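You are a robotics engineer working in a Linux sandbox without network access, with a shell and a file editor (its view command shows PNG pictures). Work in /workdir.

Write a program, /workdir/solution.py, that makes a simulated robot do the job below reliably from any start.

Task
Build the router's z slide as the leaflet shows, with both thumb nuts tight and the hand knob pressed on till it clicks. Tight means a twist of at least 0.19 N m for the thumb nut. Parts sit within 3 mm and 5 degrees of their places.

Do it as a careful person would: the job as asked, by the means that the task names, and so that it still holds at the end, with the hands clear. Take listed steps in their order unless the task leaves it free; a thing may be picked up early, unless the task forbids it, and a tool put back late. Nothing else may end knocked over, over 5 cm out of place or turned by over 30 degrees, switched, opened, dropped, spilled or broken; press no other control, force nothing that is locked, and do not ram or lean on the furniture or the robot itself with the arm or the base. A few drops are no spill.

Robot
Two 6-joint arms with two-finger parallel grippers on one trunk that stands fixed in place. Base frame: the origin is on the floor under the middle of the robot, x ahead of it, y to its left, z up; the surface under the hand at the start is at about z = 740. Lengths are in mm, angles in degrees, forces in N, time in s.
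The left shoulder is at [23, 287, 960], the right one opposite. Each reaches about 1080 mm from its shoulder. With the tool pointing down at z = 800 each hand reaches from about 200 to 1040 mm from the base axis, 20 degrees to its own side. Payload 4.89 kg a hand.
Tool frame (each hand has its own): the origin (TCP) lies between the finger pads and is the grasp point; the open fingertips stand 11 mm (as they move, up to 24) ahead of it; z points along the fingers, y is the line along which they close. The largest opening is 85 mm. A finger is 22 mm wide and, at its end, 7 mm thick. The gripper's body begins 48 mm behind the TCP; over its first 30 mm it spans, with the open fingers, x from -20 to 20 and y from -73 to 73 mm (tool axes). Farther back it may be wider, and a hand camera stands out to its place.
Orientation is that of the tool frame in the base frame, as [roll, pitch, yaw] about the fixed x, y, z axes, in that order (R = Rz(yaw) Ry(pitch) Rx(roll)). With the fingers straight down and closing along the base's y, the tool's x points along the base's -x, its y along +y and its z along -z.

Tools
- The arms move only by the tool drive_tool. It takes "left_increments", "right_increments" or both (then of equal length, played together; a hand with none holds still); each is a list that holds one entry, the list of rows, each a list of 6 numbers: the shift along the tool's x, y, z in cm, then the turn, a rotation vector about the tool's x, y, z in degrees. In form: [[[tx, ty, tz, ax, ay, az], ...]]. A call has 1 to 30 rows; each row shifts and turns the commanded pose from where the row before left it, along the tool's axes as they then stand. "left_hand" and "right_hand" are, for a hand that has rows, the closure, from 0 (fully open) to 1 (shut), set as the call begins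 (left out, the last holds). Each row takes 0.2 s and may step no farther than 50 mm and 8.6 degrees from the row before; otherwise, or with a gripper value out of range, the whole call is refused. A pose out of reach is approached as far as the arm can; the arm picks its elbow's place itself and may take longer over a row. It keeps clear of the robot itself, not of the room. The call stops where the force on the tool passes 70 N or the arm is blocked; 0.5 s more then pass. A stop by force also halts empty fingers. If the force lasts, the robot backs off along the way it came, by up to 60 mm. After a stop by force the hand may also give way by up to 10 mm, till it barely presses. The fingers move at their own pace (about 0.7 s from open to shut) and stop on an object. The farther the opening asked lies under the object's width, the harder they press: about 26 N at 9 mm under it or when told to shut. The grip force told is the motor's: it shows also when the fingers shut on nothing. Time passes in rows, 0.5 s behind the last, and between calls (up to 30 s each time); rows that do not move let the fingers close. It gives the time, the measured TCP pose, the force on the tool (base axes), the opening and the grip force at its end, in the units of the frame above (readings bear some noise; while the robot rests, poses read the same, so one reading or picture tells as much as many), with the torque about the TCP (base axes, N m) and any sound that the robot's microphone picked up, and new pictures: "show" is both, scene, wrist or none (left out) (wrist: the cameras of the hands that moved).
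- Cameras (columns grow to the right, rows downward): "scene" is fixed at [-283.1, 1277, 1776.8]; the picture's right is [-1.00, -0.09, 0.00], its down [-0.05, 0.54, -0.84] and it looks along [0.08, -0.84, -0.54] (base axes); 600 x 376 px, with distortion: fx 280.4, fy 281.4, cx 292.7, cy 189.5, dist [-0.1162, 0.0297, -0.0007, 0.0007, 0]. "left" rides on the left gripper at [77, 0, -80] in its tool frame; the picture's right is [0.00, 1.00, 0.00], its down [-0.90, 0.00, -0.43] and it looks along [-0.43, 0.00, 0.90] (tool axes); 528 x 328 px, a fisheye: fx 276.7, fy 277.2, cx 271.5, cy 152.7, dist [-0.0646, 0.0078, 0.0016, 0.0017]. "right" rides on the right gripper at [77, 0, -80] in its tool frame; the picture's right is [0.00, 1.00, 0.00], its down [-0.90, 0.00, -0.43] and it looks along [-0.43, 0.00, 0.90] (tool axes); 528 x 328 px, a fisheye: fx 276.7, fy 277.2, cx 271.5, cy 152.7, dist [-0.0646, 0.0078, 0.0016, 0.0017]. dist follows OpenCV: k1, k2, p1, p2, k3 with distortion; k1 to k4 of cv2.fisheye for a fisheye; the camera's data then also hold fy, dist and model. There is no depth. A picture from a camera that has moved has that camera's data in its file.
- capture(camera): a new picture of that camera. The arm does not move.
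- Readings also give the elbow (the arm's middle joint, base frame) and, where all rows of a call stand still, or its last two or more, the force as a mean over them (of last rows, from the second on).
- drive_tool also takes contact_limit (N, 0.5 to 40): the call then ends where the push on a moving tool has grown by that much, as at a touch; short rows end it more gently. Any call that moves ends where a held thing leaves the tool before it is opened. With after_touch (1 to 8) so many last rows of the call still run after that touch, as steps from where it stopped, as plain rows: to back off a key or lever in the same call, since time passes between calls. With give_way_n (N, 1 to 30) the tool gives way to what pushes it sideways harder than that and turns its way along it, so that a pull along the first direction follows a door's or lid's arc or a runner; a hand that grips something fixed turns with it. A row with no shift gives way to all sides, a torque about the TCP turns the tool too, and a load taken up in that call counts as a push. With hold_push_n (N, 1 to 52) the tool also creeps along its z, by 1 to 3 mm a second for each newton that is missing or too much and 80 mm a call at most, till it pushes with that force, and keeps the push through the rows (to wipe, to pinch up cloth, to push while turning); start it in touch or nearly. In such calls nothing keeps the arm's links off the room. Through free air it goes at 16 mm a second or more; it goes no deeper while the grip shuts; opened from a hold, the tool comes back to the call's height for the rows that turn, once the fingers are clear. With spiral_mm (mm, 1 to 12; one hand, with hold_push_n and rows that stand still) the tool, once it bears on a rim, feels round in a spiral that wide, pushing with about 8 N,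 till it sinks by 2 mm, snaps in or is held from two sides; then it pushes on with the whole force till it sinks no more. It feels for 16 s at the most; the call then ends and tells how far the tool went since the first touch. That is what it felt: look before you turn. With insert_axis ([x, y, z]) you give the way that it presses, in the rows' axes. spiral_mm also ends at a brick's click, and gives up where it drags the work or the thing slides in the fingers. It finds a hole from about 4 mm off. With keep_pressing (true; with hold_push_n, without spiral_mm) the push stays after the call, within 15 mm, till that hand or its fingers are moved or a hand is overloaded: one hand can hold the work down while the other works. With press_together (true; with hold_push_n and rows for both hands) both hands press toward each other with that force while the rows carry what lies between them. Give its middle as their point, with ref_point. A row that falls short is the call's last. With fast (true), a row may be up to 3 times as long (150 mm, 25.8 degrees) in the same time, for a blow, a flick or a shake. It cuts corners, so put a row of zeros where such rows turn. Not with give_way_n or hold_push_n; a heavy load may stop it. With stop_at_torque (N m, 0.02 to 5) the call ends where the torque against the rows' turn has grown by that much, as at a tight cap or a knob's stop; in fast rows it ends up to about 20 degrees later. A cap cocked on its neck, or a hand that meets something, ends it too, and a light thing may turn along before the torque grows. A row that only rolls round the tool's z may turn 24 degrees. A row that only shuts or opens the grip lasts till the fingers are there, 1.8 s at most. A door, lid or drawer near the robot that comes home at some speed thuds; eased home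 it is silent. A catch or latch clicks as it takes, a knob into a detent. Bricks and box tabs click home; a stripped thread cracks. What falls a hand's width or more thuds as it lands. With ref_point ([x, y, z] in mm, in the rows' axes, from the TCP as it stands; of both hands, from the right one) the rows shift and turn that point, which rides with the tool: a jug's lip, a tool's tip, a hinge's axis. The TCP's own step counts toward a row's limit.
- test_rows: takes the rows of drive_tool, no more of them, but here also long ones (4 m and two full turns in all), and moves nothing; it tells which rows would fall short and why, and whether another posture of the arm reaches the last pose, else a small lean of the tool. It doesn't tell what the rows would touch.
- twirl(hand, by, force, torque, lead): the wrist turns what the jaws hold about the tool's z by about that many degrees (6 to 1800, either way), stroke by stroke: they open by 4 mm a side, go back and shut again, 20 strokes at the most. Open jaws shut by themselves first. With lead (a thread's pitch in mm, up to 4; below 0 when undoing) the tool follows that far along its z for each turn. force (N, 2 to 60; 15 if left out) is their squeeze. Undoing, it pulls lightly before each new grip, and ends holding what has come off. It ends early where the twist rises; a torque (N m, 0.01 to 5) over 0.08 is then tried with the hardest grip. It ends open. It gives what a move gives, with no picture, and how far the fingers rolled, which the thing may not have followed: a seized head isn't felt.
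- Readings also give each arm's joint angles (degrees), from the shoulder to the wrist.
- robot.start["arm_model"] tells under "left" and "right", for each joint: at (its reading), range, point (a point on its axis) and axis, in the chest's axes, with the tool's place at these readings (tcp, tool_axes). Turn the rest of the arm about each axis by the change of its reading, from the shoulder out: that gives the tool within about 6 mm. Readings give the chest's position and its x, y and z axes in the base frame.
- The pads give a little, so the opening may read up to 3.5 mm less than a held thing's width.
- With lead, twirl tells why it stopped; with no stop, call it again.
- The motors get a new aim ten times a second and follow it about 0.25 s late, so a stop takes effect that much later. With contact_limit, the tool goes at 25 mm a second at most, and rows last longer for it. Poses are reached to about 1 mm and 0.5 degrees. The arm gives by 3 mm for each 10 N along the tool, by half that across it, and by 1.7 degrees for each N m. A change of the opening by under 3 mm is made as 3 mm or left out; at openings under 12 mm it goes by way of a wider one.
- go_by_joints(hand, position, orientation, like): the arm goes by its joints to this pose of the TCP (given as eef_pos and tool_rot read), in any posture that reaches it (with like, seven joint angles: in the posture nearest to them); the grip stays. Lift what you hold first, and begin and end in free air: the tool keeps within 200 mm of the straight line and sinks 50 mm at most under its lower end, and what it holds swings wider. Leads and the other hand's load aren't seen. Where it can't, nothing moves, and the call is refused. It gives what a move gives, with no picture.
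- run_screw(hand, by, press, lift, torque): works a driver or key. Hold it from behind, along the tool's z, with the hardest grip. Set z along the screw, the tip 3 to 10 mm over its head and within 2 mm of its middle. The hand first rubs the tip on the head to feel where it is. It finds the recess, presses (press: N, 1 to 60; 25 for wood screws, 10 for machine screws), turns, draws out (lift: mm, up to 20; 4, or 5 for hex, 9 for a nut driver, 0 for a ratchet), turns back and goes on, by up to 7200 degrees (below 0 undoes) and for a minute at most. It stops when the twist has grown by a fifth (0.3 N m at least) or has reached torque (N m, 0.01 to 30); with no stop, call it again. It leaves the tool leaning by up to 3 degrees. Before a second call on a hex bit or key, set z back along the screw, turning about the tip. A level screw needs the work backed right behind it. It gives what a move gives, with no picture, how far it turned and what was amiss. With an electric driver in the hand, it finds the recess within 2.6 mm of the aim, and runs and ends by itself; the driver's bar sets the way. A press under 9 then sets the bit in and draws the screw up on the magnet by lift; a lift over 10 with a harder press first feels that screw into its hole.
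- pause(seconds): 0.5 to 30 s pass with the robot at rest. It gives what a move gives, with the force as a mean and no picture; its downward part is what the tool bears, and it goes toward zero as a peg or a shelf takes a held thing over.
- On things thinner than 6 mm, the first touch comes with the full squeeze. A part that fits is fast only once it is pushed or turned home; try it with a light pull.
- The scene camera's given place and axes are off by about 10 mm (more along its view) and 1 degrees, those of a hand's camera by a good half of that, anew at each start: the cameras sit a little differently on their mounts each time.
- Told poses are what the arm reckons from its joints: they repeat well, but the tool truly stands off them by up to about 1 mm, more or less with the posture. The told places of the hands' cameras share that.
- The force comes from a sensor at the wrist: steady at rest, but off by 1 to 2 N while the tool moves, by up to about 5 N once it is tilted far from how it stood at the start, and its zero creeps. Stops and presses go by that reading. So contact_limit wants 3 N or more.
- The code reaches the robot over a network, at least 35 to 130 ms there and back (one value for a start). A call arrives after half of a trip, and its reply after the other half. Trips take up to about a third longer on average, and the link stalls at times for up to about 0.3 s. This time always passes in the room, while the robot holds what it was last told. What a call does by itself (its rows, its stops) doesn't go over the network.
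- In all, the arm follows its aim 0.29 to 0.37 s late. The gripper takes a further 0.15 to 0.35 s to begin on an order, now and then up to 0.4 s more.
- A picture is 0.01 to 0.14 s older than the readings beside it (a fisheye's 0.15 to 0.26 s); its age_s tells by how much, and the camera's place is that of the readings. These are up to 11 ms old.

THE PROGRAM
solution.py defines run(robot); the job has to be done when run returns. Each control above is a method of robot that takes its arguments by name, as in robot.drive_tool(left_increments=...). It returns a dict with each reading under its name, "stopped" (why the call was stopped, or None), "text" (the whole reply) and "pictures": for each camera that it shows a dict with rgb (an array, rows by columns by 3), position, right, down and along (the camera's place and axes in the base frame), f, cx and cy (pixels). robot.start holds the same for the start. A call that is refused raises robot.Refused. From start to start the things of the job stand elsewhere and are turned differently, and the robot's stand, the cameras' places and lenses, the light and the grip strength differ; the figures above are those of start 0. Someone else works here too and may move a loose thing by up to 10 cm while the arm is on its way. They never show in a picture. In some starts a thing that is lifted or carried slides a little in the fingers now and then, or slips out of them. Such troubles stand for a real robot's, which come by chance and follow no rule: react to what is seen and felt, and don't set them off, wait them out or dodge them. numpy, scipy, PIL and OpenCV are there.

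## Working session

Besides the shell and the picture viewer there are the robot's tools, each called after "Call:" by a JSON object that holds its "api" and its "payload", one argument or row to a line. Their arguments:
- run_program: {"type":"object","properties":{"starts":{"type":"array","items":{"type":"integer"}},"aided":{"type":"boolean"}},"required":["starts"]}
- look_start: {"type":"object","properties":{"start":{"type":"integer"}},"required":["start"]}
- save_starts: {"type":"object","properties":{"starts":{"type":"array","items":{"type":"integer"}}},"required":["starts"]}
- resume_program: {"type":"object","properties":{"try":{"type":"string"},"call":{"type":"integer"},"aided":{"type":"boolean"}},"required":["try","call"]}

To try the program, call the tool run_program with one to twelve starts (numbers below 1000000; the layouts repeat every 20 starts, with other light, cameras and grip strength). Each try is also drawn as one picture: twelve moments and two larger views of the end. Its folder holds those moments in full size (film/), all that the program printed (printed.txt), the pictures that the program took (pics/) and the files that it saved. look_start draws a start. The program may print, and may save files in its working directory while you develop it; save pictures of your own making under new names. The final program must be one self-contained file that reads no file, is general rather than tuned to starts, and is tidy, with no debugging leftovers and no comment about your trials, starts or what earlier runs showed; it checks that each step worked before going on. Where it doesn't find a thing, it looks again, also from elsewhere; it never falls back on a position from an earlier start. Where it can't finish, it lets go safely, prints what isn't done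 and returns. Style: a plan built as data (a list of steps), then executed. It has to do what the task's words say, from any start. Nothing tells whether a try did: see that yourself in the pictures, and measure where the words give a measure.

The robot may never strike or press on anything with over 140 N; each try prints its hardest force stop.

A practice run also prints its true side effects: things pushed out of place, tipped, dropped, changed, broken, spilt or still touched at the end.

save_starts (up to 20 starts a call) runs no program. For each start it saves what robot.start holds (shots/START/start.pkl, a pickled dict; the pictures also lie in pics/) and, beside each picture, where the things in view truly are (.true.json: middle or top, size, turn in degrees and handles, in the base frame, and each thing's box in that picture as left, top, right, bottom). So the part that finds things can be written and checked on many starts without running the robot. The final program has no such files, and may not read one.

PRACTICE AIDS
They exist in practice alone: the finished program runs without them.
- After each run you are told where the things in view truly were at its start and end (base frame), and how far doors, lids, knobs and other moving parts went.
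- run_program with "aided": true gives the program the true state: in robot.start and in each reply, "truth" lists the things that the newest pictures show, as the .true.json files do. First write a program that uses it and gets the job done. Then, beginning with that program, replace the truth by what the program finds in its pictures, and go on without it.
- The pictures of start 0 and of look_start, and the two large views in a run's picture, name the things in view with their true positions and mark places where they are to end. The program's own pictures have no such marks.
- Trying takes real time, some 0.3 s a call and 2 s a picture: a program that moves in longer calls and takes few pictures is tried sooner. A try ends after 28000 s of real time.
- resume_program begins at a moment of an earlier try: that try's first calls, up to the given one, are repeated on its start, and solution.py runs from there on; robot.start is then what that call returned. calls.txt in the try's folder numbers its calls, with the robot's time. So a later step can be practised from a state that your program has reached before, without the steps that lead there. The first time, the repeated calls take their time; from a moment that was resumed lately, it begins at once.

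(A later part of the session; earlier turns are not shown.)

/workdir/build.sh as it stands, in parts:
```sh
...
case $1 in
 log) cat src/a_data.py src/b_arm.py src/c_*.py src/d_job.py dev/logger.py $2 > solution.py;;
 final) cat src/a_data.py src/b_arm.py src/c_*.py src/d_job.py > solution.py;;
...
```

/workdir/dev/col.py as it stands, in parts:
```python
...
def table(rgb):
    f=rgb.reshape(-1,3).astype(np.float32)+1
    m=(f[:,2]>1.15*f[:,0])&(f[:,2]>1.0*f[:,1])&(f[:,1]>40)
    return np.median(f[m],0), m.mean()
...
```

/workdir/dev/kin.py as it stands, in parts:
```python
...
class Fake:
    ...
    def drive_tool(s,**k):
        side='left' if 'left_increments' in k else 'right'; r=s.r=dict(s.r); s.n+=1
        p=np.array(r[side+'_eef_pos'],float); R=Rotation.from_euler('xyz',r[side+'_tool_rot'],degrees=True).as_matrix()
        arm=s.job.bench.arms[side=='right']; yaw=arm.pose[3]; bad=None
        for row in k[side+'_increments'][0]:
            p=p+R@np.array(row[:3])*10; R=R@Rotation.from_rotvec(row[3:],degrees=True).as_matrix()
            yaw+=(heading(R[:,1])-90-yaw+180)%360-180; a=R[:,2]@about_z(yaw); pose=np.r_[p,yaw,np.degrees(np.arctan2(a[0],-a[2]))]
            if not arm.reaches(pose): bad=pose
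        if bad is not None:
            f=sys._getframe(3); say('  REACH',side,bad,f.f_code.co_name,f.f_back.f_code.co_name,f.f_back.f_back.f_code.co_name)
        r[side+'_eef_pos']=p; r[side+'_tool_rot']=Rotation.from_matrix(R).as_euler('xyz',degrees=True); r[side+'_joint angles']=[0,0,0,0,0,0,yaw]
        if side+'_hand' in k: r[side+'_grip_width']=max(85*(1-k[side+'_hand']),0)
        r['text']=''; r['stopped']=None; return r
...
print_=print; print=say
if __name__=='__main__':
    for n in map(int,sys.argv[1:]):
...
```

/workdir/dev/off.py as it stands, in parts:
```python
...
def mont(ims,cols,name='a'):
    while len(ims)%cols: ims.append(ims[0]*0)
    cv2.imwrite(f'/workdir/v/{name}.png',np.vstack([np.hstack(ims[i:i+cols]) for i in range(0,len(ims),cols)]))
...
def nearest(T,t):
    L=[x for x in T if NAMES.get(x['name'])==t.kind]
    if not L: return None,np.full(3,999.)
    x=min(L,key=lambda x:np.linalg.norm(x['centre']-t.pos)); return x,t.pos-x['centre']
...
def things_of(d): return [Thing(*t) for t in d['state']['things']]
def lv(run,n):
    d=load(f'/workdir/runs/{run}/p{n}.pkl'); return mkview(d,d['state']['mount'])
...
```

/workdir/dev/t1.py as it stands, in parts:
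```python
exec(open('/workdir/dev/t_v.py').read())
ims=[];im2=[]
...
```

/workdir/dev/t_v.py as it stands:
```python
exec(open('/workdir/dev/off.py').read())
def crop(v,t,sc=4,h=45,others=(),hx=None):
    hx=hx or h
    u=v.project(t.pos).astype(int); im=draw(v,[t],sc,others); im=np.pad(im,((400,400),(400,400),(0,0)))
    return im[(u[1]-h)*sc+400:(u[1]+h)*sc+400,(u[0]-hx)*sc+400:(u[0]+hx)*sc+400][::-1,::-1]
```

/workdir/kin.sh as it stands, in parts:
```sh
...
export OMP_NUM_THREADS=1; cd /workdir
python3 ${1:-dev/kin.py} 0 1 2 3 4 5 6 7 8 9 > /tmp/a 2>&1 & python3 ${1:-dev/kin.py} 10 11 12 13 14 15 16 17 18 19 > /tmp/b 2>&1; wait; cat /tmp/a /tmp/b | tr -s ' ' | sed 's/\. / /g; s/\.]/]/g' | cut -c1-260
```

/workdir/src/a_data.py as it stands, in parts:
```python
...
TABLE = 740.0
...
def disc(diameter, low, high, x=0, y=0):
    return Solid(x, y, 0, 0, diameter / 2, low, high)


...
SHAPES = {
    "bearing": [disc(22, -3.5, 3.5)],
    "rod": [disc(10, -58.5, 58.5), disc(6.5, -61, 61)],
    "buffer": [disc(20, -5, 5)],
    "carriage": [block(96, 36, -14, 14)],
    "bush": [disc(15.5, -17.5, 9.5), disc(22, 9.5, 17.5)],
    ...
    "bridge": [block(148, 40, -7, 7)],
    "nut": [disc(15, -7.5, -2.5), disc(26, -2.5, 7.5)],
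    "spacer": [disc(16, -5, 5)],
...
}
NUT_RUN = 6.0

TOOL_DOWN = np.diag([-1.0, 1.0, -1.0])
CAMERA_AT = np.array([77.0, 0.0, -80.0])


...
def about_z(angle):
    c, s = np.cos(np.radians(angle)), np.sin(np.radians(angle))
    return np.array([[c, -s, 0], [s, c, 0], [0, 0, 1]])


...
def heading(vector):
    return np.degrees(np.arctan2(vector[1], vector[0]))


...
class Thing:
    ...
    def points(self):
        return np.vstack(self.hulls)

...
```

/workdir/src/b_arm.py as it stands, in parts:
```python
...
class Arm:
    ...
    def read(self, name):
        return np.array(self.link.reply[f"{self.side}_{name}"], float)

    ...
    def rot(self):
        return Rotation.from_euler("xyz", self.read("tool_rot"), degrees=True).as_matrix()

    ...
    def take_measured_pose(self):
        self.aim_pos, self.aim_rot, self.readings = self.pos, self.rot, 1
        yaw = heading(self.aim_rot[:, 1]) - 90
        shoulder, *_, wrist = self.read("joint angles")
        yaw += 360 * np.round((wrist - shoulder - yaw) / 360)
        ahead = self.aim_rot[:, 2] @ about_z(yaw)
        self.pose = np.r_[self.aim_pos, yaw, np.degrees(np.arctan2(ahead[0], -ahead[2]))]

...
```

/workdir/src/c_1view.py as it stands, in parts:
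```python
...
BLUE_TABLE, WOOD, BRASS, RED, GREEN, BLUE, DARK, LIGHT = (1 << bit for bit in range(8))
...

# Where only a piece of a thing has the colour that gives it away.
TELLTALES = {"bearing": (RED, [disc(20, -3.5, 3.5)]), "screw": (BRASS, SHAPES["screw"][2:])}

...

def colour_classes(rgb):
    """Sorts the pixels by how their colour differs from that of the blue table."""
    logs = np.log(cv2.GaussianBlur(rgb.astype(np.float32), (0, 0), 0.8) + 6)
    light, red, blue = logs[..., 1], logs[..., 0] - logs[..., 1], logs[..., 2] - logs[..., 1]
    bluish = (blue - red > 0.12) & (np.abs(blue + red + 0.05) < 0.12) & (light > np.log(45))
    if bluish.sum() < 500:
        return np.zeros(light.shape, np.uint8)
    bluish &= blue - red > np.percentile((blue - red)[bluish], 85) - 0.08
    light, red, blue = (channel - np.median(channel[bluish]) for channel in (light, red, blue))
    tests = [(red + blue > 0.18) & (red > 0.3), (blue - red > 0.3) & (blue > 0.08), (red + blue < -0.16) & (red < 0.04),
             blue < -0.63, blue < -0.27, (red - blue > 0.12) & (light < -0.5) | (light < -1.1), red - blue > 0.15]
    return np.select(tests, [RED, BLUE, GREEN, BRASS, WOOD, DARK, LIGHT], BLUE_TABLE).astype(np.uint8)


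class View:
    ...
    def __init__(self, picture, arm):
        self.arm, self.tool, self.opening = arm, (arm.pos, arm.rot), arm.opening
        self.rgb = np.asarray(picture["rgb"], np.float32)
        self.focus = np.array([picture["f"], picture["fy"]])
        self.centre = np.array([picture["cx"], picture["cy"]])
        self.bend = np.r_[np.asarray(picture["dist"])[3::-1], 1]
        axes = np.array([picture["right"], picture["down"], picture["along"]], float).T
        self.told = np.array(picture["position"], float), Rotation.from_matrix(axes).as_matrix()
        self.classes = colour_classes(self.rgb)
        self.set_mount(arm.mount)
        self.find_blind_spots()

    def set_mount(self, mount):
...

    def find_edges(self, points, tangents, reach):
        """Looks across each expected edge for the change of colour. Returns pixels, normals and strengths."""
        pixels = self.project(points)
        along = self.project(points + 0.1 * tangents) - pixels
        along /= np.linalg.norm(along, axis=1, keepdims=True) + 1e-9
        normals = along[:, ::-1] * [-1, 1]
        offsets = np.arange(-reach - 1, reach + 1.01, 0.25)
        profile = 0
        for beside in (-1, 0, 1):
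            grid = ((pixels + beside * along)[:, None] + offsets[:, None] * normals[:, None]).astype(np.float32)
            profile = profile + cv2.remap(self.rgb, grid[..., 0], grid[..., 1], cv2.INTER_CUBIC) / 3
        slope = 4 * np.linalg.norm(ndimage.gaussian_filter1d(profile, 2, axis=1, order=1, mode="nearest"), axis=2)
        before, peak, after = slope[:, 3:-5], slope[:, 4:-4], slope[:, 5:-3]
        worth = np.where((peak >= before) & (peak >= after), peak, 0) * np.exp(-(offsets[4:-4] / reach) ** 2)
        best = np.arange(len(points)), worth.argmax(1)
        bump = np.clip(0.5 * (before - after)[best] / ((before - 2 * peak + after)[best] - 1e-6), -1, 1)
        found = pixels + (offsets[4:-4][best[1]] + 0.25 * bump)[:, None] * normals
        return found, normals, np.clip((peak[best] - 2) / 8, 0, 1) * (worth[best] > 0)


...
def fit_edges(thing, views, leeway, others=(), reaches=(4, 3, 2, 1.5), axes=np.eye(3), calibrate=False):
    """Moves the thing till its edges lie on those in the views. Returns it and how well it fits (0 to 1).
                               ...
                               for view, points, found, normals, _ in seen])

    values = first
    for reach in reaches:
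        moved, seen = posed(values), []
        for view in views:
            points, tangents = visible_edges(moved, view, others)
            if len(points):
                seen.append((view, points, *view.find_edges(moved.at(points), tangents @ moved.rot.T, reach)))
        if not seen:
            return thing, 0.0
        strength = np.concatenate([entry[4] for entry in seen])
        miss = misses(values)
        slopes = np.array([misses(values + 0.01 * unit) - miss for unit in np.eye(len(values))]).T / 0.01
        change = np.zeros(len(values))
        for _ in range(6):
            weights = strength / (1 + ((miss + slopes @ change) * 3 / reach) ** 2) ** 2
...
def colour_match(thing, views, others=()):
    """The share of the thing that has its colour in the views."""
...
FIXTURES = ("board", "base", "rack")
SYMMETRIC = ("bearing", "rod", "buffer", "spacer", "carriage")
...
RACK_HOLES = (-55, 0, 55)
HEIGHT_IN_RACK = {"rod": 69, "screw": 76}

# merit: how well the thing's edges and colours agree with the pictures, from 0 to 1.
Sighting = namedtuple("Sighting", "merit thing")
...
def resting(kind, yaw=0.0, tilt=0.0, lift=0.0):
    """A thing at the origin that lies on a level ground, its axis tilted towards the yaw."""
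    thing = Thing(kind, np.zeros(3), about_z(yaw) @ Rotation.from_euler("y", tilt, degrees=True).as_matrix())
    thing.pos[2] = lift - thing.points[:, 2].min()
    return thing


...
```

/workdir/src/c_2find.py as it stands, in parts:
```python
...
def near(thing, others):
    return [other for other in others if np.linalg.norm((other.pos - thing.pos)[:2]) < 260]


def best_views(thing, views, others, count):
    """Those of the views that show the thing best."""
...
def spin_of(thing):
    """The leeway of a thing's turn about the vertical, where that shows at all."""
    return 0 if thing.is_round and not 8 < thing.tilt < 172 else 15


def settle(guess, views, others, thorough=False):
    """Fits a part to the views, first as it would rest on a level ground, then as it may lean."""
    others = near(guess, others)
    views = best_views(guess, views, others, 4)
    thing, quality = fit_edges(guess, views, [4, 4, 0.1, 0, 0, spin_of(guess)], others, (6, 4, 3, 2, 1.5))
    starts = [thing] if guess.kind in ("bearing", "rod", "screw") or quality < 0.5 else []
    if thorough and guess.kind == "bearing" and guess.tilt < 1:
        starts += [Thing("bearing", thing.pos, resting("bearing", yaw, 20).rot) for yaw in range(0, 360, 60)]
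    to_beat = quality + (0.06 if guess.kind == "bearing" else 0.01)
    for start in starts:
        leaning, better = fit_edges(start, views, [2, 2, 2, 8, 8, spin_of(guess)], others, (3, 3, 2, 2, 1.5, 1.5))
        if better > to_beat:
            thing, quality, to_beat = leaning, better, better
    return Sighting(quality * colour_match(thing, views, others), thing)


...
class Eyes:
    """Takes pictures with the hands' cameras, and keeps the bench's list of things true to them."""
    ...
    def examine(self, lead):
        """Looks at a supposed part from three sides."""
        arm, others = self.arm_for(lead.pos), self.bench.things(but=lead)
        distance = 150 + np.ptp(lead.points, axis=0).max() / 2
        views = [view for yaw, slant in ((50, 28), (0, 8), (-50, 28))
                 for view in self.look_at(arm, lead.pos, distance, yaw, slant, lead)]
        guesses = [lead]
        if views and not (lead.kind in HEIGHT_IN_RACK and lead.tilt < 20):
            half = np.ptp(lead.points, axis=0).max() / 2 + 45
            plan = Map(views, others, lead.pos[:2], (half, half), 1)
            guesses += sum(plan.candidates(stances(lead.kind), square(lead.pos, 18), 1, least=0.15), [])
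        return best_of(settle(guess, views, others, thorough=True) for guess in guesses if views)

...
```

```bash
cd /workdir && python3 - <<'E'
import re
def sub(f,a,b,c=1):
    s=open(f).read(); assert s.count(a)>=1,(f,a); open(f,'w').write(s.replace(a,b) if c==0 else s.replace(a,b,c))
sub('src/a_data.py','disc(15, -7.5, -2.5)','disc(13.6, -7.5, -2.5)')
sub('src/b_arm.py','np.round((wrist - shoulder - yaw) / 360)','np.round((self.sign * (wrist - shoulder) - yaw) / 360)')
sub('dev/kin.py','[0,0,0,0,0,0,yaw]','[0,0,0,0,0,0,yaw*arm.sign]')
sub('src/c_1view.py','''TELLTALES = {"bearing": (RED, [disc(20, -3.5, 3.5)]), "screw": (BRASS, SHAPES["screw"][2:])}''',
'''TELLTALES = {"bearing": (RED, [disc(20, -3.5, 3.5)]), "screw": (BRASS, SHAPES["screw"][2:]), "nut": (RED, SHAPES["nut"][1:])}''')
sub('src/c_2find.py','''def settle(guess, views, others, thorough=False):
    """Fits a part to the views, first as it would rest on a level ground, then as it may lean."""
    others = near(guess, others)
    views = best_views(guess, views, others, 4)
    thing, quality = fit_edges(guess, views, [4, 4, 0.1, 0, 0, spin_of(guess)], others, (6, 4, 3, 2, 1.5))
    starts = [thing] if guess.kind in ("bearing", "rod", "screw") or quality < 0.5 else []
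    if thorough and guess.kind == "bearing" and guess.tilt < 1:
        starts += [Thing("bearing", thing.pos, resting("bearing", yaw, 20).rot) for yaw in range(0, 360, 60)]
    to_beat = quality + (0.06 if guess.kind == "bearing" else 0.01)
    for start in starts:
        leaning, better = fit_edges(start, views, [2, 2, 2, 8, 8, spin_of(guess)], others, (3, 3, 2, 2, 1.5, 1.5))
        if better > to_beat:
            thing, quality, to_beat = leaning, better, better
    return Sighting(quality * colour_match(thing, views, others), thing)
''','''def stands_in_hole(thing):
    return thing.kind in HEIGHT_IN_RACK and thing.tilt < 20


def sunk(thing, others):
    """How deep the thing would lie in the table or in the plate of a fixture."""
    depth = TABLE - thing.points[:, 2].min()
    for other in others:
        if other.kind in FIXTURES and not stands_in_hole(thing):
            plate = SHAPES[other.kind][0]
            within = [plate.half_x, plate.half_y, plate.high] - np.abs((thing.points - other.pos) @ other.rot)
            depth = max(depth, within.min(1).max())
    return depth


def propped(thing):
    """The thing with one side lifted, as where it has come to lie on something."""
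    along = heading(thing.rot[:, 2 if thing.is_round else 0])
    sideways = [] if thing.kind in HEIGHT_IN_RACK else product((90, 270), (20,))
    for yaw, angle in [*product((0, 180), (7, 14, 22)), *sideways] if thing.is_long else product(range(0, 360, 60), (20,)):
        turn = Rotation.from_rotvec(angle * about_z(along + yaw)[:, 1], degrees=True).as_matrix()
        leaning = Thing(thing.kind, thing.pos.copy(), turn @ thing.rot)
        leaning.pos[2] += thing.points[:, 2].min() - leaning.points[:, 2].min()
        yield leaning


def settle(guess, views, others, thorough=False):
    """Fits a part to the views, first as it would rest on a level ground, then as it may lean."""
    others = near(guess, others)
    views = best_views(guess, views, others, 4 + thorough)
    thing, quality = fit_edges(guess, views, [4, 4, 0.1, 0, 0, spin_of(guess)], others, (6, 4, 3, 2, 1.5))
    starts = [thing] if guess.kind in ("bearing", "rod", "screw") or quality < 0.5 else []
    if thorough and starts and not stands_in_hole(guess):
        starts += propped(thing)
    to_beat = quality + (0.06 if guess.kind == "bearing" else 0.02)
    for start in starts:
        leeway = [3, 3, 0.1 if stands_in_hole(guess) else 3, 8, 8, spin_of(guess)]
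        leaning, better = fit_edges(start, views, leeway, others, (4, 3, 2, 2, 1.5, 1.5))
        if better > to_beat and sunk(leaning, others) < 2:
            thing, quality, to_beat = leaning, better, better
    return Sighting(quality * colour_match(thing, views, others), thing)
''')
sub('src/c_2find.py','if views and not (lead.kind in HEIGHT_IN_RACK and lead.tilt < 20):','if views and not stands_in_hole(lead):')
E
cat > dev/t_ex.py <<'E'
# t_ex.py RUN... : replays the examine calls of runs; prints those that are poor or wrong
exec(open('/workdir/dev/t_v.py').read())
def exams(run):
    pics=[]
    for line in open(f'/workdir/runs/{run}/log.txt'):
        m=re.match(r'(\d+) . PIC (.*)',line)
        if m: pics=pics+[int(m[1])] if 'examine' in m[2] else []
        m=re.search(r'EXAM (\S+) (\w+) \[(.*?)\] T(\d+)',line)
        if m and pics:
            yield pics,m[2],np.array(m[3].split(),float),int(m[4]),float(m[1]); pics=[]
def replay(run,pics,kind,pos,tilt):
    V=[lv(run,n) for n in pics]; T=things_of(V[0].d)
    L=[t for t in T if t.kind==kind and not t.fitted and np.linalg.norm(t.pos-pos)<25]
    if L: lead=L[0]
    elif kind in HEIGHT_IN_RACK and tilt<20: lead=Thing(kind,pos,np.eye(3))
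    else: lead=resting(kind,0,90*(kind in HEIGHT_IN_RACK)); lead.pos[:2]=pos[:2]
    class B:
        arms=[V[0].arm]
        def things(s,but=None): return [t for t in T if t is not but]
    e=Eyes(B()); it=iter(V); e.look_at=lambda *a,**k:list(islice(it,1))
    return e.examine(lead),V,[t for v in V for t in v.d['truth'] or []]
if __name__=='__main__':
    import os
    K=os.environ.get('K','').split(); n=bad=0; t0=time.time()
    for run in sys.argv[1:]:
        for pics,kind,pos,tilt,old in exams(run):
            if K and kind not in K: continue
            (m,t),V,TR=replay(run,pics,kind,pos,tilt); x,e=nearest(TR,t); n+=1
            dt=abs(t.tilt-x['tilt']) if x else 0
            if kind in SYMMETRIC and x: dt=min(dt,abs(180-t.tilt-x['tilt']))
            wrong=np.abs(e[:2]).max()>3 or abs(e[2])>2 or dt>6
            if np.linalg.norm(e)>30 and m<.2: continue
            if wrong or m<.4: bad+=1; print(run[2:].replace('_start','/'),pics[-1],kind,f'{old:.2f}->{m:.2f}',t.pos.round(),f'T{t.tilt:.0f}/{x and x["tilt"]}',e.round(1),'WRONG'*int(wrong))
    print(n,'exams',bad,'listed',round((time.time()-t0)/n,1),'s each')
E
cd dev; export OMP_NUM_THREADS=1; (python3 t_ex.py 020_start0 020_start1 020_start8 020_start3 > /tmp/a 2>&1 &  python3 t_ex.py 020_start10 020_start2 019_start4 019_start7 > /tmp/b 2>&1; wait); cat /tmp/a /tmp/b | tr -s ' ' | cut -c1-120
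```

```text
0/0 175 rod 0.04->0.47 [726. -7. 745.] T90/98 [ 2.8 -0.5 -8. ] WRONG
0/0 229 rod 0.31->0.38 [725. -5. 759.] T77/98 [1.9 0.6 6. ] WRONG
0/0 274 rod 0.38->0.45 [722. -6. 758.] T80/98 [-1.3 -0.4 4.6] WRONG
0/0 284 rod 0.55->0.42 [725. -8. 745.] T90/98 [ 2.1 -2. -8. ] WRONG
0/0 313 rod 0.39->0.39 [724. -6. 745.] T90/98 [ 1. -0.3 -8. ] WRONG
0/0 364 rod 0.29->0.39 [723. -7. 743.] T91/98 [-0.4 -1.1 -9.9] WRONG
0/0 372 rod 0.17->0.39 [722. -8. 743.] T91/98 [-0.5 -1.9 -9.9] WRONG
0/0 398 rod 0.46->0.46 [724. -6. 748.] T90/98 [ 1.2 -0.2 -5.4] WRONG
0/0 437 rod 0.38->0.45 [721. -7. 757.] T80/98 [-1.8 -0.6 4.3] WRONG
0/0 448 rod 0.22->0.21 [846. 213. 808.] T0/0 [ 51.2 247.4 -8.7] WRONG
0/0 464 rod 0.13->0.37 [726. -7. 743.] T87/98 [ 3.2 -1.2 -9.6] WRONG
0/0 490 rod 0.40->0.47 [722. -9. 756.] T77/98 [-0.9 -2.7 3. ] WRONG
0/0 502 rod 0.26->0.43 [726. -8. 757.] T78/98 [ 3.1 -1.9 3.9] WRONG
0/0 511 rod 0.11->0.43 [727. -6. 745.] T90/98 [ 3.5 -0.4 -8. ] WRONG
0/0 538 rod 0.53->0.49 [725. -8. 746.] T87/98 [ 2.3 -2. -7.2] WRONG
0/0 546 rod 0.53->0.35 [724. -8. 744.] T84/98 [ 1.1 -1.7 -8.9] WRONG
0/0 555 rod 0.29->0.27 [736. 2. 745.] T90/98 [12.9 7.6 -8. ] WRONG
0/0 699 rod 0.39->0.51 [722. -9. 757.] T78/98 [-1.3 -2.7 4.3] WRONG
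0/0 705 rod 0.27->0.33 [721. -9. 745.] T89/98 [-2.1 -2.8 -7.9] WRONG
0/0 743 rod 0.22->0.41 [723. -7. 750.] T87/98 [-0.5 -0.6 -2.6] WRONG
0/0 801 rod 0.37->0.51 [721. -7. 757.] T81/98 [-2.2 -1. 4.3] WRONG
0/3 320 screw 0.39->0.35 [845. 263. 816.] T1/0 [-0.3 -1.9 0.4] 
76 exams 22 listed 0.9 s each
0/10 230 rod 0.42->0.42 [844. 132. 824.] T0/0 [-0.5 -1.5 6.8] WRONG
0/10 267 rod 0.30->0.37 [845. 132. 824.] T0/0 [-0.4 -2. 7. ] WRONG
0/10 383 rod 0.28->0.25 [894. 314. 809.] T0/0 [ 48.5 180.2 -8.3] WRONG
0/10 432 rod 0.34->0.34 [845. 132. 825.] T0/0 [-0.4 -1.9 8. ] WRONG
0/10 561 rod 0.30->0.29 [892. 312. 810.] T2/0 [ 46.5 178.1 -6.8] WRONG
0/10 614 rod 0.39->0.39 [844. 132. 824.] T0/0 [-0.5 -1.8 6.9] WRONG
0/10 682 rod 0.32->0.12 [999. 92. 745.] T90/90 [-3.3 -9. -0. ] WRONG
0/10 720 rod 0.27->0.27 [896. 317. 812.] T3/90 [-106. 215.7 66.5] WRONG
0/10 779 rod 0.35->0.34 [1000. 98. 744.] T89/90 [-2.4 -2.7 -0.9] 
0/10 789 rod 0.37->0.12 [998. 92. 745.] T90/90 [-3.8 -9.3 0. ] WRONG
0/10 798 rod 0.09->0.34 [996. 69. 5.] T90/90 [ -6. -32.5 -740. ] WRONG
0/10 853 rod 0.33->0.44 [627. -26. 754.] T90/0 [-217.7 -91.9 -62.9] WRONG
0/10 859 rod 0.29->0.26 [662. -26. 754.] T90/0 [-182.7 -91.9 -63.2] WRONG
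0/10 870 rod 0.26->0.26 [894. 315. 812.] T1/90 [-108. 213.8 66.5] WRONG
0/10 907 rod 0.34->0.35 [1000. 98. 744.] T90/90 [-1.7 -2.7 -1.5] 
0/10 915 rod 0.27->0.33 [999. 99. 745.] T90/90 [-2.9 -2.3 -0. ] 
0/10 1127 rod 0.34->0.34 [999. 101. 745.] T92/90 [-2.7 -0.2 0.2] 
0/10 1136 rod 0.40->0.39 [999. 99. 745.] T90/90 [-2.9 -2.3 -0. ] 
107 exams 18 listed 0.6 s each
```

```bash
cd /workdir/dev && cat > /tmp/b.py <<'E'
__name__='x'; exec(open('/workdir/dev/t_ex.py').read())
ims=[]
for run,n in (('020_start0',229),('020_start10',779)):
  for pics,kind,pos,tilt,old in exams(run):
    if pics[-1]!=n: continue
    (m,t),V,TR=replay(run,pics,kind,pos,tilt); print(t.pos,t.rot[:,2],m,[ (v.eye-t.pos).round() for v in V])
    ims+=[crop(v,t,2,90,hx=90) for v in V]
    if n==229:
      for v in V:
        v.rgb=PAL[v.classes][...,::-1].astype(np.float32); ims.append(crop(v,t,2,90,hx=90))
mont(ims,3)
E
OMP_NUM_THREADS=1 python3 /tmp/b.py
```

```text
[724.89  -5.44 759.04] [-0.02  0.98  0.22] 0.377441554092765 [array([ 14., -73., 185.]), array([ 75., 209., 187.]), array([ 62.,  89., 195.])]
[999.64  98.3  744.11] [0.29 0.96 0.01] 0.34376173667677995 [array([-158., -104.,  154.]), array([-138.,    6.,  171.]), array([-95., 120., 158.])]
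```

View /workdir/v/a.png

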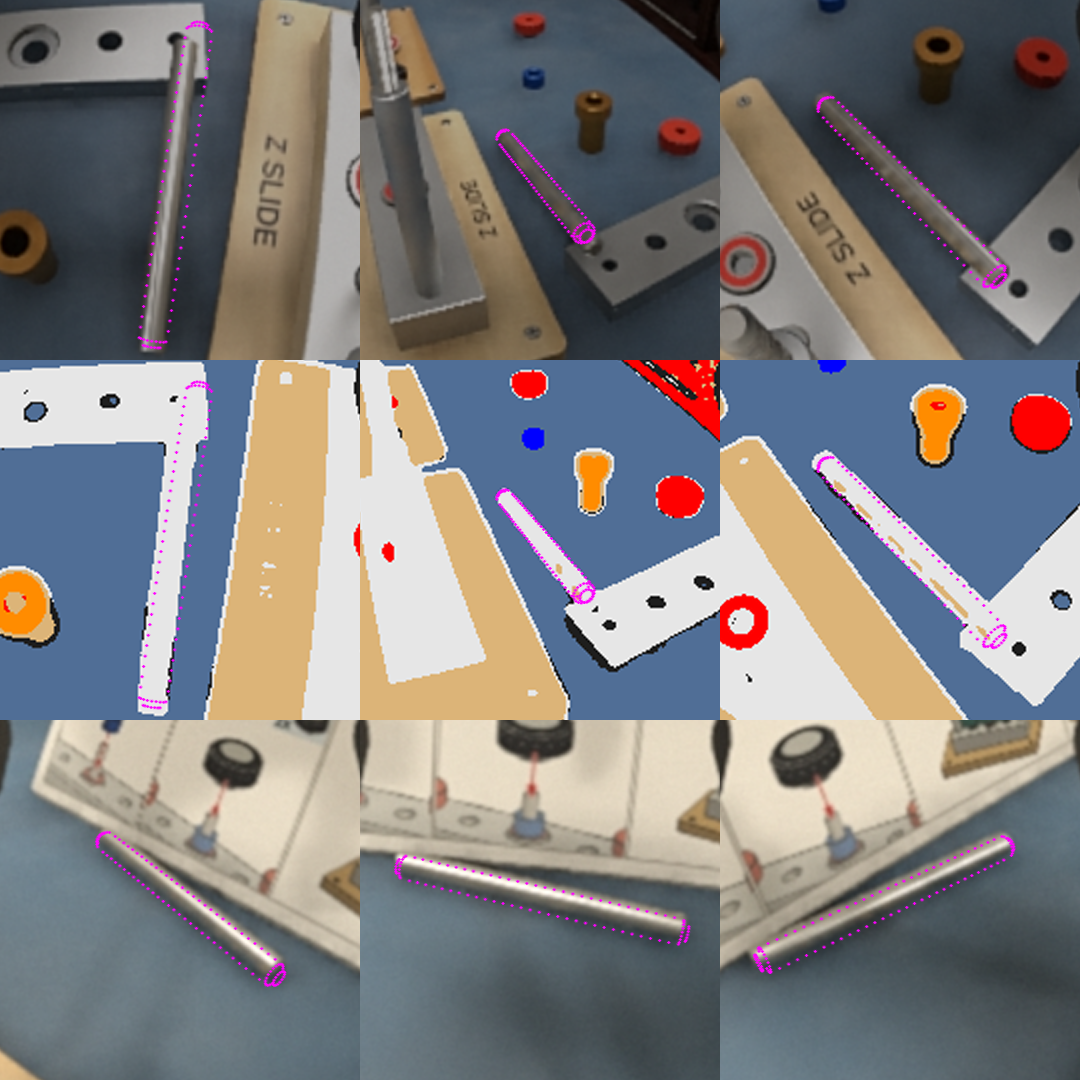

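```bash
cd /workdir && python3 - <<'E'
def sub(f,a,b,c=1):
    s=open(f).read(); assert s.count(a)>=1,(f,a); open(f,'w').write(s.replace(a,b) if c==0 else s.replace(a,b,c))
f='src/c_1view.py'
sub(f,'''def colour_classes(rgb):
    """Sorts the pixels by how their colour differs from that of the blue table."""
    logs = np.log(cv2.GaussianBlur(rgb.astype(np.float32), (0, 0), 0.8) + 6)
    light, red, blue = logs[..., 1], logs[..., 0] - logs[..., 1], logs[..., 2] - logs[..., 1]
''','''def tints(rgb):
    """Brightness, redness and blueness, on a scale on which shadows and gleams change only the first."""
    logs = np.log(cv2.GaussianBlur(rgb, (0, 0), 0.8) + 6)
    return logs[..., 1], logs[..., 0] - logs[..., 1], logs[..., 2] - logs[..., 1]


def colour_classes(rgb):
    """Sorts the pixels by how their colour differs from that of the blue table."""
    light, red, blue = tints(rgb)
''')
sub(f,'''        self.classes = colour_classes(self.rgb)
''','''        self.classes = colour_classes(self.rgb)
        light, red, blue = tints(self.rgb)
        self.matt = np.dstack([MATT[0] * light, MATT[1] * (blue - red), MATT[2] * (blue + red)])
''')
sub(f,'def find_edges(self, points, tangents, reach):','def find_edges(self, points, tangents, reach, gleams):')
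sub(f,'cv2.remap(self.rgb, grid','cv2.remap(self.matt if gleams else self.rgb, grid')
sub(f,'tangents @ moved.rot.T, reach)))','tangents @ moved.rot.T, reach, thing.kind in GLEAMING)))')
sub(f,'# Where only a piece','GLEAMING = ("rod", "screw")\nMATT = [20, 150, 50]\n\n# Where only a piece')
E
cat > /tmp/c.py <<'E'
__name__='x'; exec(open('/workdir/dev/t_ex.py').read())
import ast
for arg in sys.argv[1:]:
  MATT[:]=ast.literal_eval(arg); R={}
  for run in ('020_start0','020_start10','020_start2','020_start3','020_start1','019_start4','019_start7'):
    k=0
    for pics,kind,pos,tilt,old in exams(run):
        if kind not in ('rod','screw') or old<.2: continue
        k+=1
        if run=='020_start0' and k>3 and k%2: continue
        (m,t),V,TR=replay(run,pics,kind,pos,tilt); x,e=nearest(TR,t)
        e=e-np.r_[V[0].d['state']['base'][0][:2]-[{'0':795,'10':845,'2':695,'3':795,'1':595}.get(run[9:],np.nan),{'0':0,'10':100,'2':0,'3':50,'1':0}.get(run[9:],np.nan)],0] if run[:3]=='020' else e
        key='false' if np.linalg.norm(e)>30 else kind+str(x['tilt'])
        R.setdefault(key,[]).append((m,np.hypot(*e[:2]),abs(e[2])))
  print(arg,' | '.join(f"{k} n{len(v)} m{np.min(v,0)[0]:.2f}-{np.max(v,0)[0]:.2f}"+(f" xy{np.median(v,0)[1]:.1f}/{np.max(v,0)[1]:.1f} z{np.median(v,0)[2]:.1f}/{np.max(v,0)[2]:.1f}" if k!='false' else '') for k,v in sorted(R.items())))
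E
cd dev; export OMP_NUM_THREADS=1; (python3 /tmp/c.py [0,150,50] [20,150,50] [20,250,50] > /tmp/a 2>&1 & python3 /tmp/c.py [10,200,0] [40,200,50] [100,60,50] > /tmp/b 2>&1; wait); cat /tmp/a /tmp/b
```

```text
[0,150,50] false n9 m0.00-0.32 | rod0 n18 m0.12-0.41 xy1.2/2.1 z1.1/8.0 | rod90 n9 m0.44-0.65 xy1.8/3.4 z0.0/2.1 | rod98 n11 m0.49-0.72 xy1.0/3.0 z2.2/8.0 | screw0 n5 m0.26-0.41 xy0.6/1.6 z0.4/1.4
[20,150,50] false n9 m0.00-0.34 | rod0 n18 m0.15-0.43 xy1.2/2.0 z1.1/8.0 | rod90 n9 m0.45-0.64 xy0.7/3.4 z0.9/2.4 | rod98 n11 m0.50-0.72 xy0.8/2.6 z1.4/9.4 | screw0 n5 m0.26-0.41 xy0.6/1.6 z0.4/1.4
[20,250,50] false n9 m0.00-0.37 | rod0 n18 m0.17-0.48 xy1.3/2.1 z1.1/8.0 | rod90 n9 m0.47-0.65 xy0.8/3.2 z1.0/2.5 | rod98 n11 m0.53-0.72 xy0.9/2.6 z1.3/8.8 | screw0 n5 m0.26-0.42 xy0.6/1.6 z0.4/1.4
[10,200,0] false n9 m0.00-0.35 | rod0 n18 m0.15-0.45 xy1.3/2.1 z1.1/8.0 | rod90 n9 m0.46-0.65 xy1.8/3.3 z0.0/2.1 | rod98 n11 m0.51-0.72 xy1.0/2.6 z1.3/9.5 | screw0 n5 m0.26-0.42 xy0.6/1.6 z0.4/1.4
[40,200,50] false n9 m0.00-0.37 | rod0 n18 m0.18-0.49 xy0.9/2.1 z1.1/8.0 | rod90 n9 m0.46-0.63 xy0.5/3.0 z1.3/2.5 | rod98 n11 m0.55-0.72 xy0.6/1.8 z1.2/9.1 | screw0 n5 m0.27-0.43 xy0.6/2.1 z0.4/1.4
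[100,60,50] false n9 m0.00-0.40 | rod0 n18 m0.23-0.57 xy0.6/2.4 z1.1/8.0 | rod90 n9 m0.13-0.37 xy1.0/8.2 z0.5/8.0 | rod98 n11 m0.38-0.52 xy1.3/2.8 z1.5/8.0 | screw0 n5 m0.29-0.50 xy0.2/2.1 z0.4/1.4
```

```bash
cd /workdir && python3 - <<'E'
def sub(f,a,b,c=1):
    s=open(f).read(); assert s.count(a)>=1,(f,a); open(f,'w').write(s.replace(a,b) if c==0 else s.replace(a,b,c))
f='src/c_1view.py'
sub(f,'''    def find_edges(self, points, tangents, reach, gleams):
        """Looks across each expected edge for the change of colour. Returns pixels, normals and strengths."""
''','''    def find_edges(self, points, tangents, reach, gleams):
        """Finds the expected edges. Those of a gleaming thing are told by their tint, where that is clear."""
        found, normals, strength = self.search(self.rgb, points, tangents, reach)
        if gleams:
            by_tint, _, clearness = self.search(self.matt, points, tangents, reach)
            clear = clearness > MATT[3]
            found[clear], strength[clear] = by_tint[clear], np.maximum(strength, clearness)[clear]
        return found, normals, strength

    def search(self, image, points, tangents, reach):
        """Looks across each expected edge for the change of colour. Returns pixels, normals and strengths."""
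''')
sub(f,'cv2.remap(self.matt if gleams else self.rgb, grid','cv2.remap(image, grid')
E
cd dev; export OMP_NUM_THREADS=1; (python3 /tmp/c.py [0,150,50,.5] [0,150,50,.9] [20,200,50,.9] > /tmp/a 2>&1 & python3 /tmp/c.py [0,150,50,.25] [0,150,50,2] [20,150,50,.5] > /tmp/b 2>&1; wait); cat /tmp/a /tmp/b
```

```text
[0,150,50,.5] false n9 m0.00-0.43 | rod0 n18 m0.30-0.61 xy0.9/2.1 z1.1/8.0 | rod90 n9 m0.44-0.67 xy0.6/4.5 z1.6/2.5 | rod98 n11 m0.59-0.78 xy0.7/3.0 z1.2/8.0 | screw0 n5 m0.32-0.46 xy0.6/2.0 z0.4/1.4
[0,150,50,.9] false n9 m0.00-0.36 | rod0 n18 m0.33-0.60 xy0.4/2.8 z1.1/8.0 | rod90 n9 m0.27-0.67 xy0.6/6.7 z1.3/2.5 | rod98 n11 m0.56-0.78 xy0.5/1.3 z1.0/8.0 | screw0 n5 m0.32-0.46 xy0.6/2.2 z0.4/1.4
[20,200,50,.9] false n9 m0.00-0.44 | rod0 n18 m0.30-0.61 xy0.7/2.0 z1.1/8.0 | rod90 n9 m0.44-0.67 xy0.6/4.5 z1.5/2.5 | rod98 n11 m0.60-0.78 xy0.5/1.2 z0.7/8.0 | screw0 n5 m0.32-0.46 xy0.6/2.0 z0.4/1.4
[0,150,50,.25] false n9 m0.00-0.45 | rod0 n18 m0.29-0.64 xy1.1/2.1 z1.1/8.0 | rod90 n9 m0.46-0.67 xy0.5/4.4 z1.6/2.5 | rod98 n11 m0.61-0.76 xy0.5/1.3 z1.1/8.0 | screw0 n5 m0.29-0.46 xy0.6/1.8 z0.4/1.4
[0,150,50,2] false n9 m0.00-0.44 | rod0 n18 m0.34-0.68 xy0.4/2.5 z1.1/8.0 | rod90 n9 m0.12-0.50 xy2.2/8.2 z0.0/1.5 | rod98 n11 m0.35-0.53 xy1.5/3.2 z4.3/8.9 | screw0 n5 m0.35-0.55 xy0.4/2.1 z0.4/1.4
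[20,150,50,.5] false n9 m0.00-0.44 | rod0 n18 m0.30-0.62 xy0.8/2.1 z1.1/8.0 | rod90 n9 m0.38-0.66 xy0.6/4.8 z1.6/2.4 | rod98 n11 m0.62-0.77 xy0.6/1.7 z0.9/8.0 | screw0 n5 m0.31-0.46 xy0.6/2.0 z0.4/1.4
```

```bash
cd /workdir && python3 - <<'E'
def sub(f,a,b,c=1):
    s=open(f).read(); assert s.count(a)>=1,(f,a); open(f,'w').write(s.replace(a,b) if c==0 else s.replace(a,b,c))
f='src/c_1view.py'
sub(f,'MATT = [20, 150, 50]\n','')
sub(f,'[MATT[0] * light, MATT[1] * (blue - red), MATT[2] * (blue + red)]','[20 * light, 200 * (blue - red), 50 * (blue + red)]')
sub(f,'clearness > MATT[3]','clearness > 0.9')
sub(f,'GLEAMING = ("rod", "screw")\n','')
sub(f,'thing.kind in GLEAMING','thing.kind in SHAFTS')
sub(f,'HEIGHT_IN_RACK = {"rod": 69, "screw": 76}\n','')
sub('src/a_data.py','NUT_RUN = 6.0\n','NUT_RUN = 6.0\n\n# The long steel parts, with the height of their middle as they stand in the rack.\nSHAFTS = {"rod": 69, "screw": 76}\n')
for g in ('src/c_1view.py','src/c_2find.py','src/d_job.py','dev/kin.py','dev/t_ex.py'):
    s=open(g).read(); open(g,'w').write(s.replace('HEIGHT_IN_RACK','SHAFTS'))
sub('src/c_2find.py','to_beat = quality + (0.06 if guess.kind == "bearing" else 0.02)','to_beat = quality + 0.06')
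E
grep -n '"rod", "screw"' src/*.py; cd dev; export OMP_NUM_THREADS=1; (python3 t_ex.py 020_start0 020_start1 020_start8 020_start3 > /tmp/a 2>&1 &  python3 t_ex.py 020_start10 020_start2 019_start4 019_start7 > /tmp/b 2>&1; wait); cat /tmp/a /tmp/b | tr -s ' ' | cut -c1-120; cat t_held.py; python3 t_held.py 020_start0 020_start10 020_start3 020_start2 020_start1 019_start4 | tail -22
```

```text
src/c_1view.py:399:             for yaw in range(0, 180 if kind in SYMMETRIC else 360, 5 if kind in ("rod", "screw") else 30)]
src/c_2find.py:58:    starts = [thing] if guess.kind in ("bearing", "rod", "screw") or quality < 0.5 else []
0/0 175 rod 0.04->0.58 [727. -7. 745.] T90/98 [ 3.8 -1.2 -8. ] WRONG
0/0 274 rod 0.38->0.55 [727. -7. 745.] T90/98 [ 4.1 -1.2 -8. ] WRONG
0/0 284 rod 0.55->0.70 [723. -8. 745.] T90/98 [ 0.5 -1.8 -8. ] WRONG
0/0 313 rod 0.39->0.70 [723. -7. 751.] T85/98 [-0.2 -1.1 -2. ] WRONG
0/0 398 rod 0.46->0.59 [726. -9. 747.] T88/98 [ 2.5 -2.9 -6.3] WRONG
0/0 437 rod 0.38->0.54 [727. -8. 745.] T90/98 [ 4. -1.8 -8. ] WRONG
0/0 464 rod 0.13->0.57 [727. -8. 743.] T87/98 [ 3.8 -1.9 -9.5] WRONG
0/0 546 rod 0.53->0.73 [723. -8. 751.] T86/98 [-0.2 -1.8 -2.3] WRONG
0/0 664 rod 0.00->0.71 [721. -7. 745.] T88/98 [-1.8 -1.4 -8.5] WRONG
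0/0 732 rod 0.44->0.78 [723. -8. 755.] T82/98 [-0.5 -2.2 2.3] WRONG
0/1 340 screw 0.46->0.38 [642. 214. 817.] T1/0 [-2.5 -0.5 0.9] 
0/3 320 screw 0.39->0.29 [844. 263. 816.] T1/0 [-0.8 -1.8 0.4] 
76 exams 12 listed 1.1 s each
0/10 230 rod 0.42->0.35 [845. 132. 824.] T0/0 [-0.4 -1.6 6.8] WRONG
0/10 267 rod 0.30->0.29 [844. 132. 824.] T0/0 [-0.7 -2.2 7. ] WRONG
0/10 383 rod 0.28->0.27 [893. 314. 809.] T0/0 [ 47.7 179.9 -8.3] WRONG
0/10 432 rod 0.34->0.27 [844. 132. 825.] T0/0 [-0.5 -2. 8. ] WRONG
0/10 561 rod 0.30->0.26 [893. 312. 810.] T0/0 [ 48.1 177.9 -6.8] WRONG
0/10 614 rod 0.39->0.29 [844. 132. 824.] T0/0 [-0.7 -2.1 6.9] WRONG
0/10 682 rod 0.32->0.42 [1002. 95. 745.] T90/90 [-0.1 -6.3 -0. ] WRONG
0/10 720 rod 0.27->0.23 [897. 314. 812.] T3/90 [-105.1 213.2 66.5] WRONG
0/10 789 rod 0.37->0.44 [1003. 95. 744.] T90/90 [ 1.1 -5.8 -1.5] WRONG
0/10 798 rod 0.09->0.35 [997. 69. 5.] T90/90 [ -4.9 -32.5 -740. ] WRONG
0/10 853 rod 0.33->0.44 [627. -25. 754.] T90/0 [-218.4 -91.1 -62.7] WRONG
0/10 859 rod 0.29->0.26 [662. -25. 754.] T90/0 [-182.9 -91.2 -63. ] WRONG
0/10 870 rod 0.26->0.20 [894. 315. 811.] T0/90 [-108.3 214. 66.5] WRONG
0/10 915 rod 0.27->0.60 [1002. 98. 745.] T90/90 [ 0.2 -3.3 0. ] WRONG
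0/10 924 rod 0.13->0.61 [1003. 97. 745.] T90/90 [ 0.7 -3.6 0. ] WRONG
0/2 119 rod 0.64->0.36 [744. 269. 807.] T0/0 [-1.1 -1. -1.8] 
9/7 123 rod 0.59->0.39 [747. 371. 809.] T1/0 [ 1.7 1.1 -0.3] 
107 exams 17 listed 0.7 s each
exec(open('/workdir/dev/t_v.py').read())
import sys
rng=np.random.default_rng(1); ob=best_of; last={}
def best_of(s):
    last['m']=r=ob(s); return r
for run,n,own,beside,held,others,T in held_sets(sys.argv[1:]):
    tool=own.tool[1]; t=held.carried_by(*own.tool); x,e=nearest(T,t)
    if abs(e[2])<3: held.pos[2]+=e[2]*(held.kind=='rod')
    t=held.carried_by(*own.tool); t0=time.time()
    r=in_jaws(held,own,beside,others); m=last['m']; dt=time.time()-t0
    low=lambda a,b:(a.at([0,0,-a.half_height])-b.at([0,0,-b.half_height]))
    s=f"{run[-1]} {n} {held.kind:8s} res {low(r,held)[[0,2]].round(1)} free {(low(m.thing,t)@tool).round(1)} m {m.merit:.2f} T{m.thing.tilt:.1f} {dt:.1f}s |"
    for k in range(3):
        long=held.kind in('rod','screw','carriage','bridge'); pad=np.array([0,0,12.])
        d=[(rng.uniform(-7,7),0,0),(0,rng.uniform(2,20 if held.kind in('rod','screw') else 6),0),(rng.uniform(-5,5),rng.uniform(0,5),rng.uniform(-10,10) if long else 0)][k]
        h=held.seen_from(pad+[d[0],0,d[1]],Rotation.from_euler('y',d[2],degrees=True).as_matrix()).carried_by(pad,np.eye(3))
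        q=in_jaws(h,own,beside,others); er=low(q,r)[[0,2]]
        s+=' ok' if np.abs(er).max()<1.5 else f" BAD{np.round(d).astype(int)}->{er.round(1)}"
    print(s)
1 251 carriage res [-0.9 -0.7] free [-1.9 -1.   0.3] m 0.60 T0.3 1.4s | ok ok ok
1 282 bush     res [0. 0.] free [-0.3  0.3  0.2] m 0.66 T0.4 0.3s | ok BAD[0 2 0]->[ 1.2 -1.5] BAD[2 1 0]->[-2.2 -1.1]
1 318 bush     res [0. 0.] free [-1.1 -0.   1. ] m 0.67 T0.5 0.4s | ok ok ok
1 352 screw    res [0.3 0.2] free [ 0.6  0.3 -0.6] m 0.44 T0.5 3.4s | ok ok ok
1 388 bridge   res [-1.3  3.8] free [-1.3  1.   3.8] m 0.71 T0.1 1.8s | ok ok ok
1 423 bearing  res [-0.4 -0.4] free [-1.5 -0.1  0.9] m 0.47 T0.1 0.4s | ok ok ok
1 456 nut      res [-0.2 -0.2] free [-0.9 -0.2  1.2] m 0.73 T1.0 0.4s | ok ok ok
4 65 bearing  res [-0.1 -0.1] free [-1.4 -0.1  1. ] m 0.45 T6.1 0.3s | ok ok ok
4 101 rod      res [0.2 0. ] free [ 1.4  0.7 -0.3] m 0.45 T0.2 3.0s | ok ok ok
4 135 rod      res [0.5 0.3] free [1.1 0.5 0.7] m 0.44 T0.3 3.3s | ok ok ok
4 170 buffer   res [0.2 0.2] free [-0.9 -0.1  1.6] m 0.27 T0.2 0.3s | ok ok ok
4 208 buffer   res [0.4 0.3] free [ 1.2 -0.1 -0.6] m 0.24 T0.7 0.3s | BAD[-3  0  0]->[ 2.3 -0.3] BAD[0 4 0]->[-0.7 -4.4] BAD[-1  4  0]->[ 0.9 -3.4]
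4 245 carriage res [-0.1 -0.1] free [ 0.6 -0.8  0.2] m 0.50 T0.2 1.4s | ok ok ok
4 276 bush     res [0.3 0.2] free [-0.6 -0.9  1. ] m 0.46 T0.2 0.3s | ok ok ok
4 315 bush     res [-0.5 -0.4] free [-1.3  0.4 -0.2] m 0.53 T0.4 0.4s | ok ok ok
4 352 screw    res [-0.1  0. ] free [-0.7  0.2  0.4] m 0.38 T0.5 3.6s | ok ok ok
4 388 bridge   res [0.1 0.1] free [ 0.6  0.9 -0.6] m 0.59 T0.2 1.9s | ok BAD[0 3 0]->[ 0.2 -2.7] BAD[-1  0 -5]->[ 1.5 -0.5]
4 425 bearing  res [0. 0.] free [-0.3 -0.3  0. ] m 0.44 T2.3 0.3s | ok ok ok
4 462 nut      res [-0. -0.] free [-0.   0.1  0.2] m 0.61 T3.2 0.4s | BAD[-2  0  0]->[2.5 0.1] ok ok
4 505 nut      res [0.2 0.1] free [ 0.3 -0.   0.1] m 0.56 T3.6 0.4s | ok ok ok
4 548 spacer   res [0.2 0.2] free [-0.4 -0.2  0.7] m 0.37 T1.8 0.2s | ok ok ok
4 582 knob     res [-0.1 -0.1] free [ 0.6 -0.2 -0.1] m 0.54 T2.7 0.5s | ok ok ok
```

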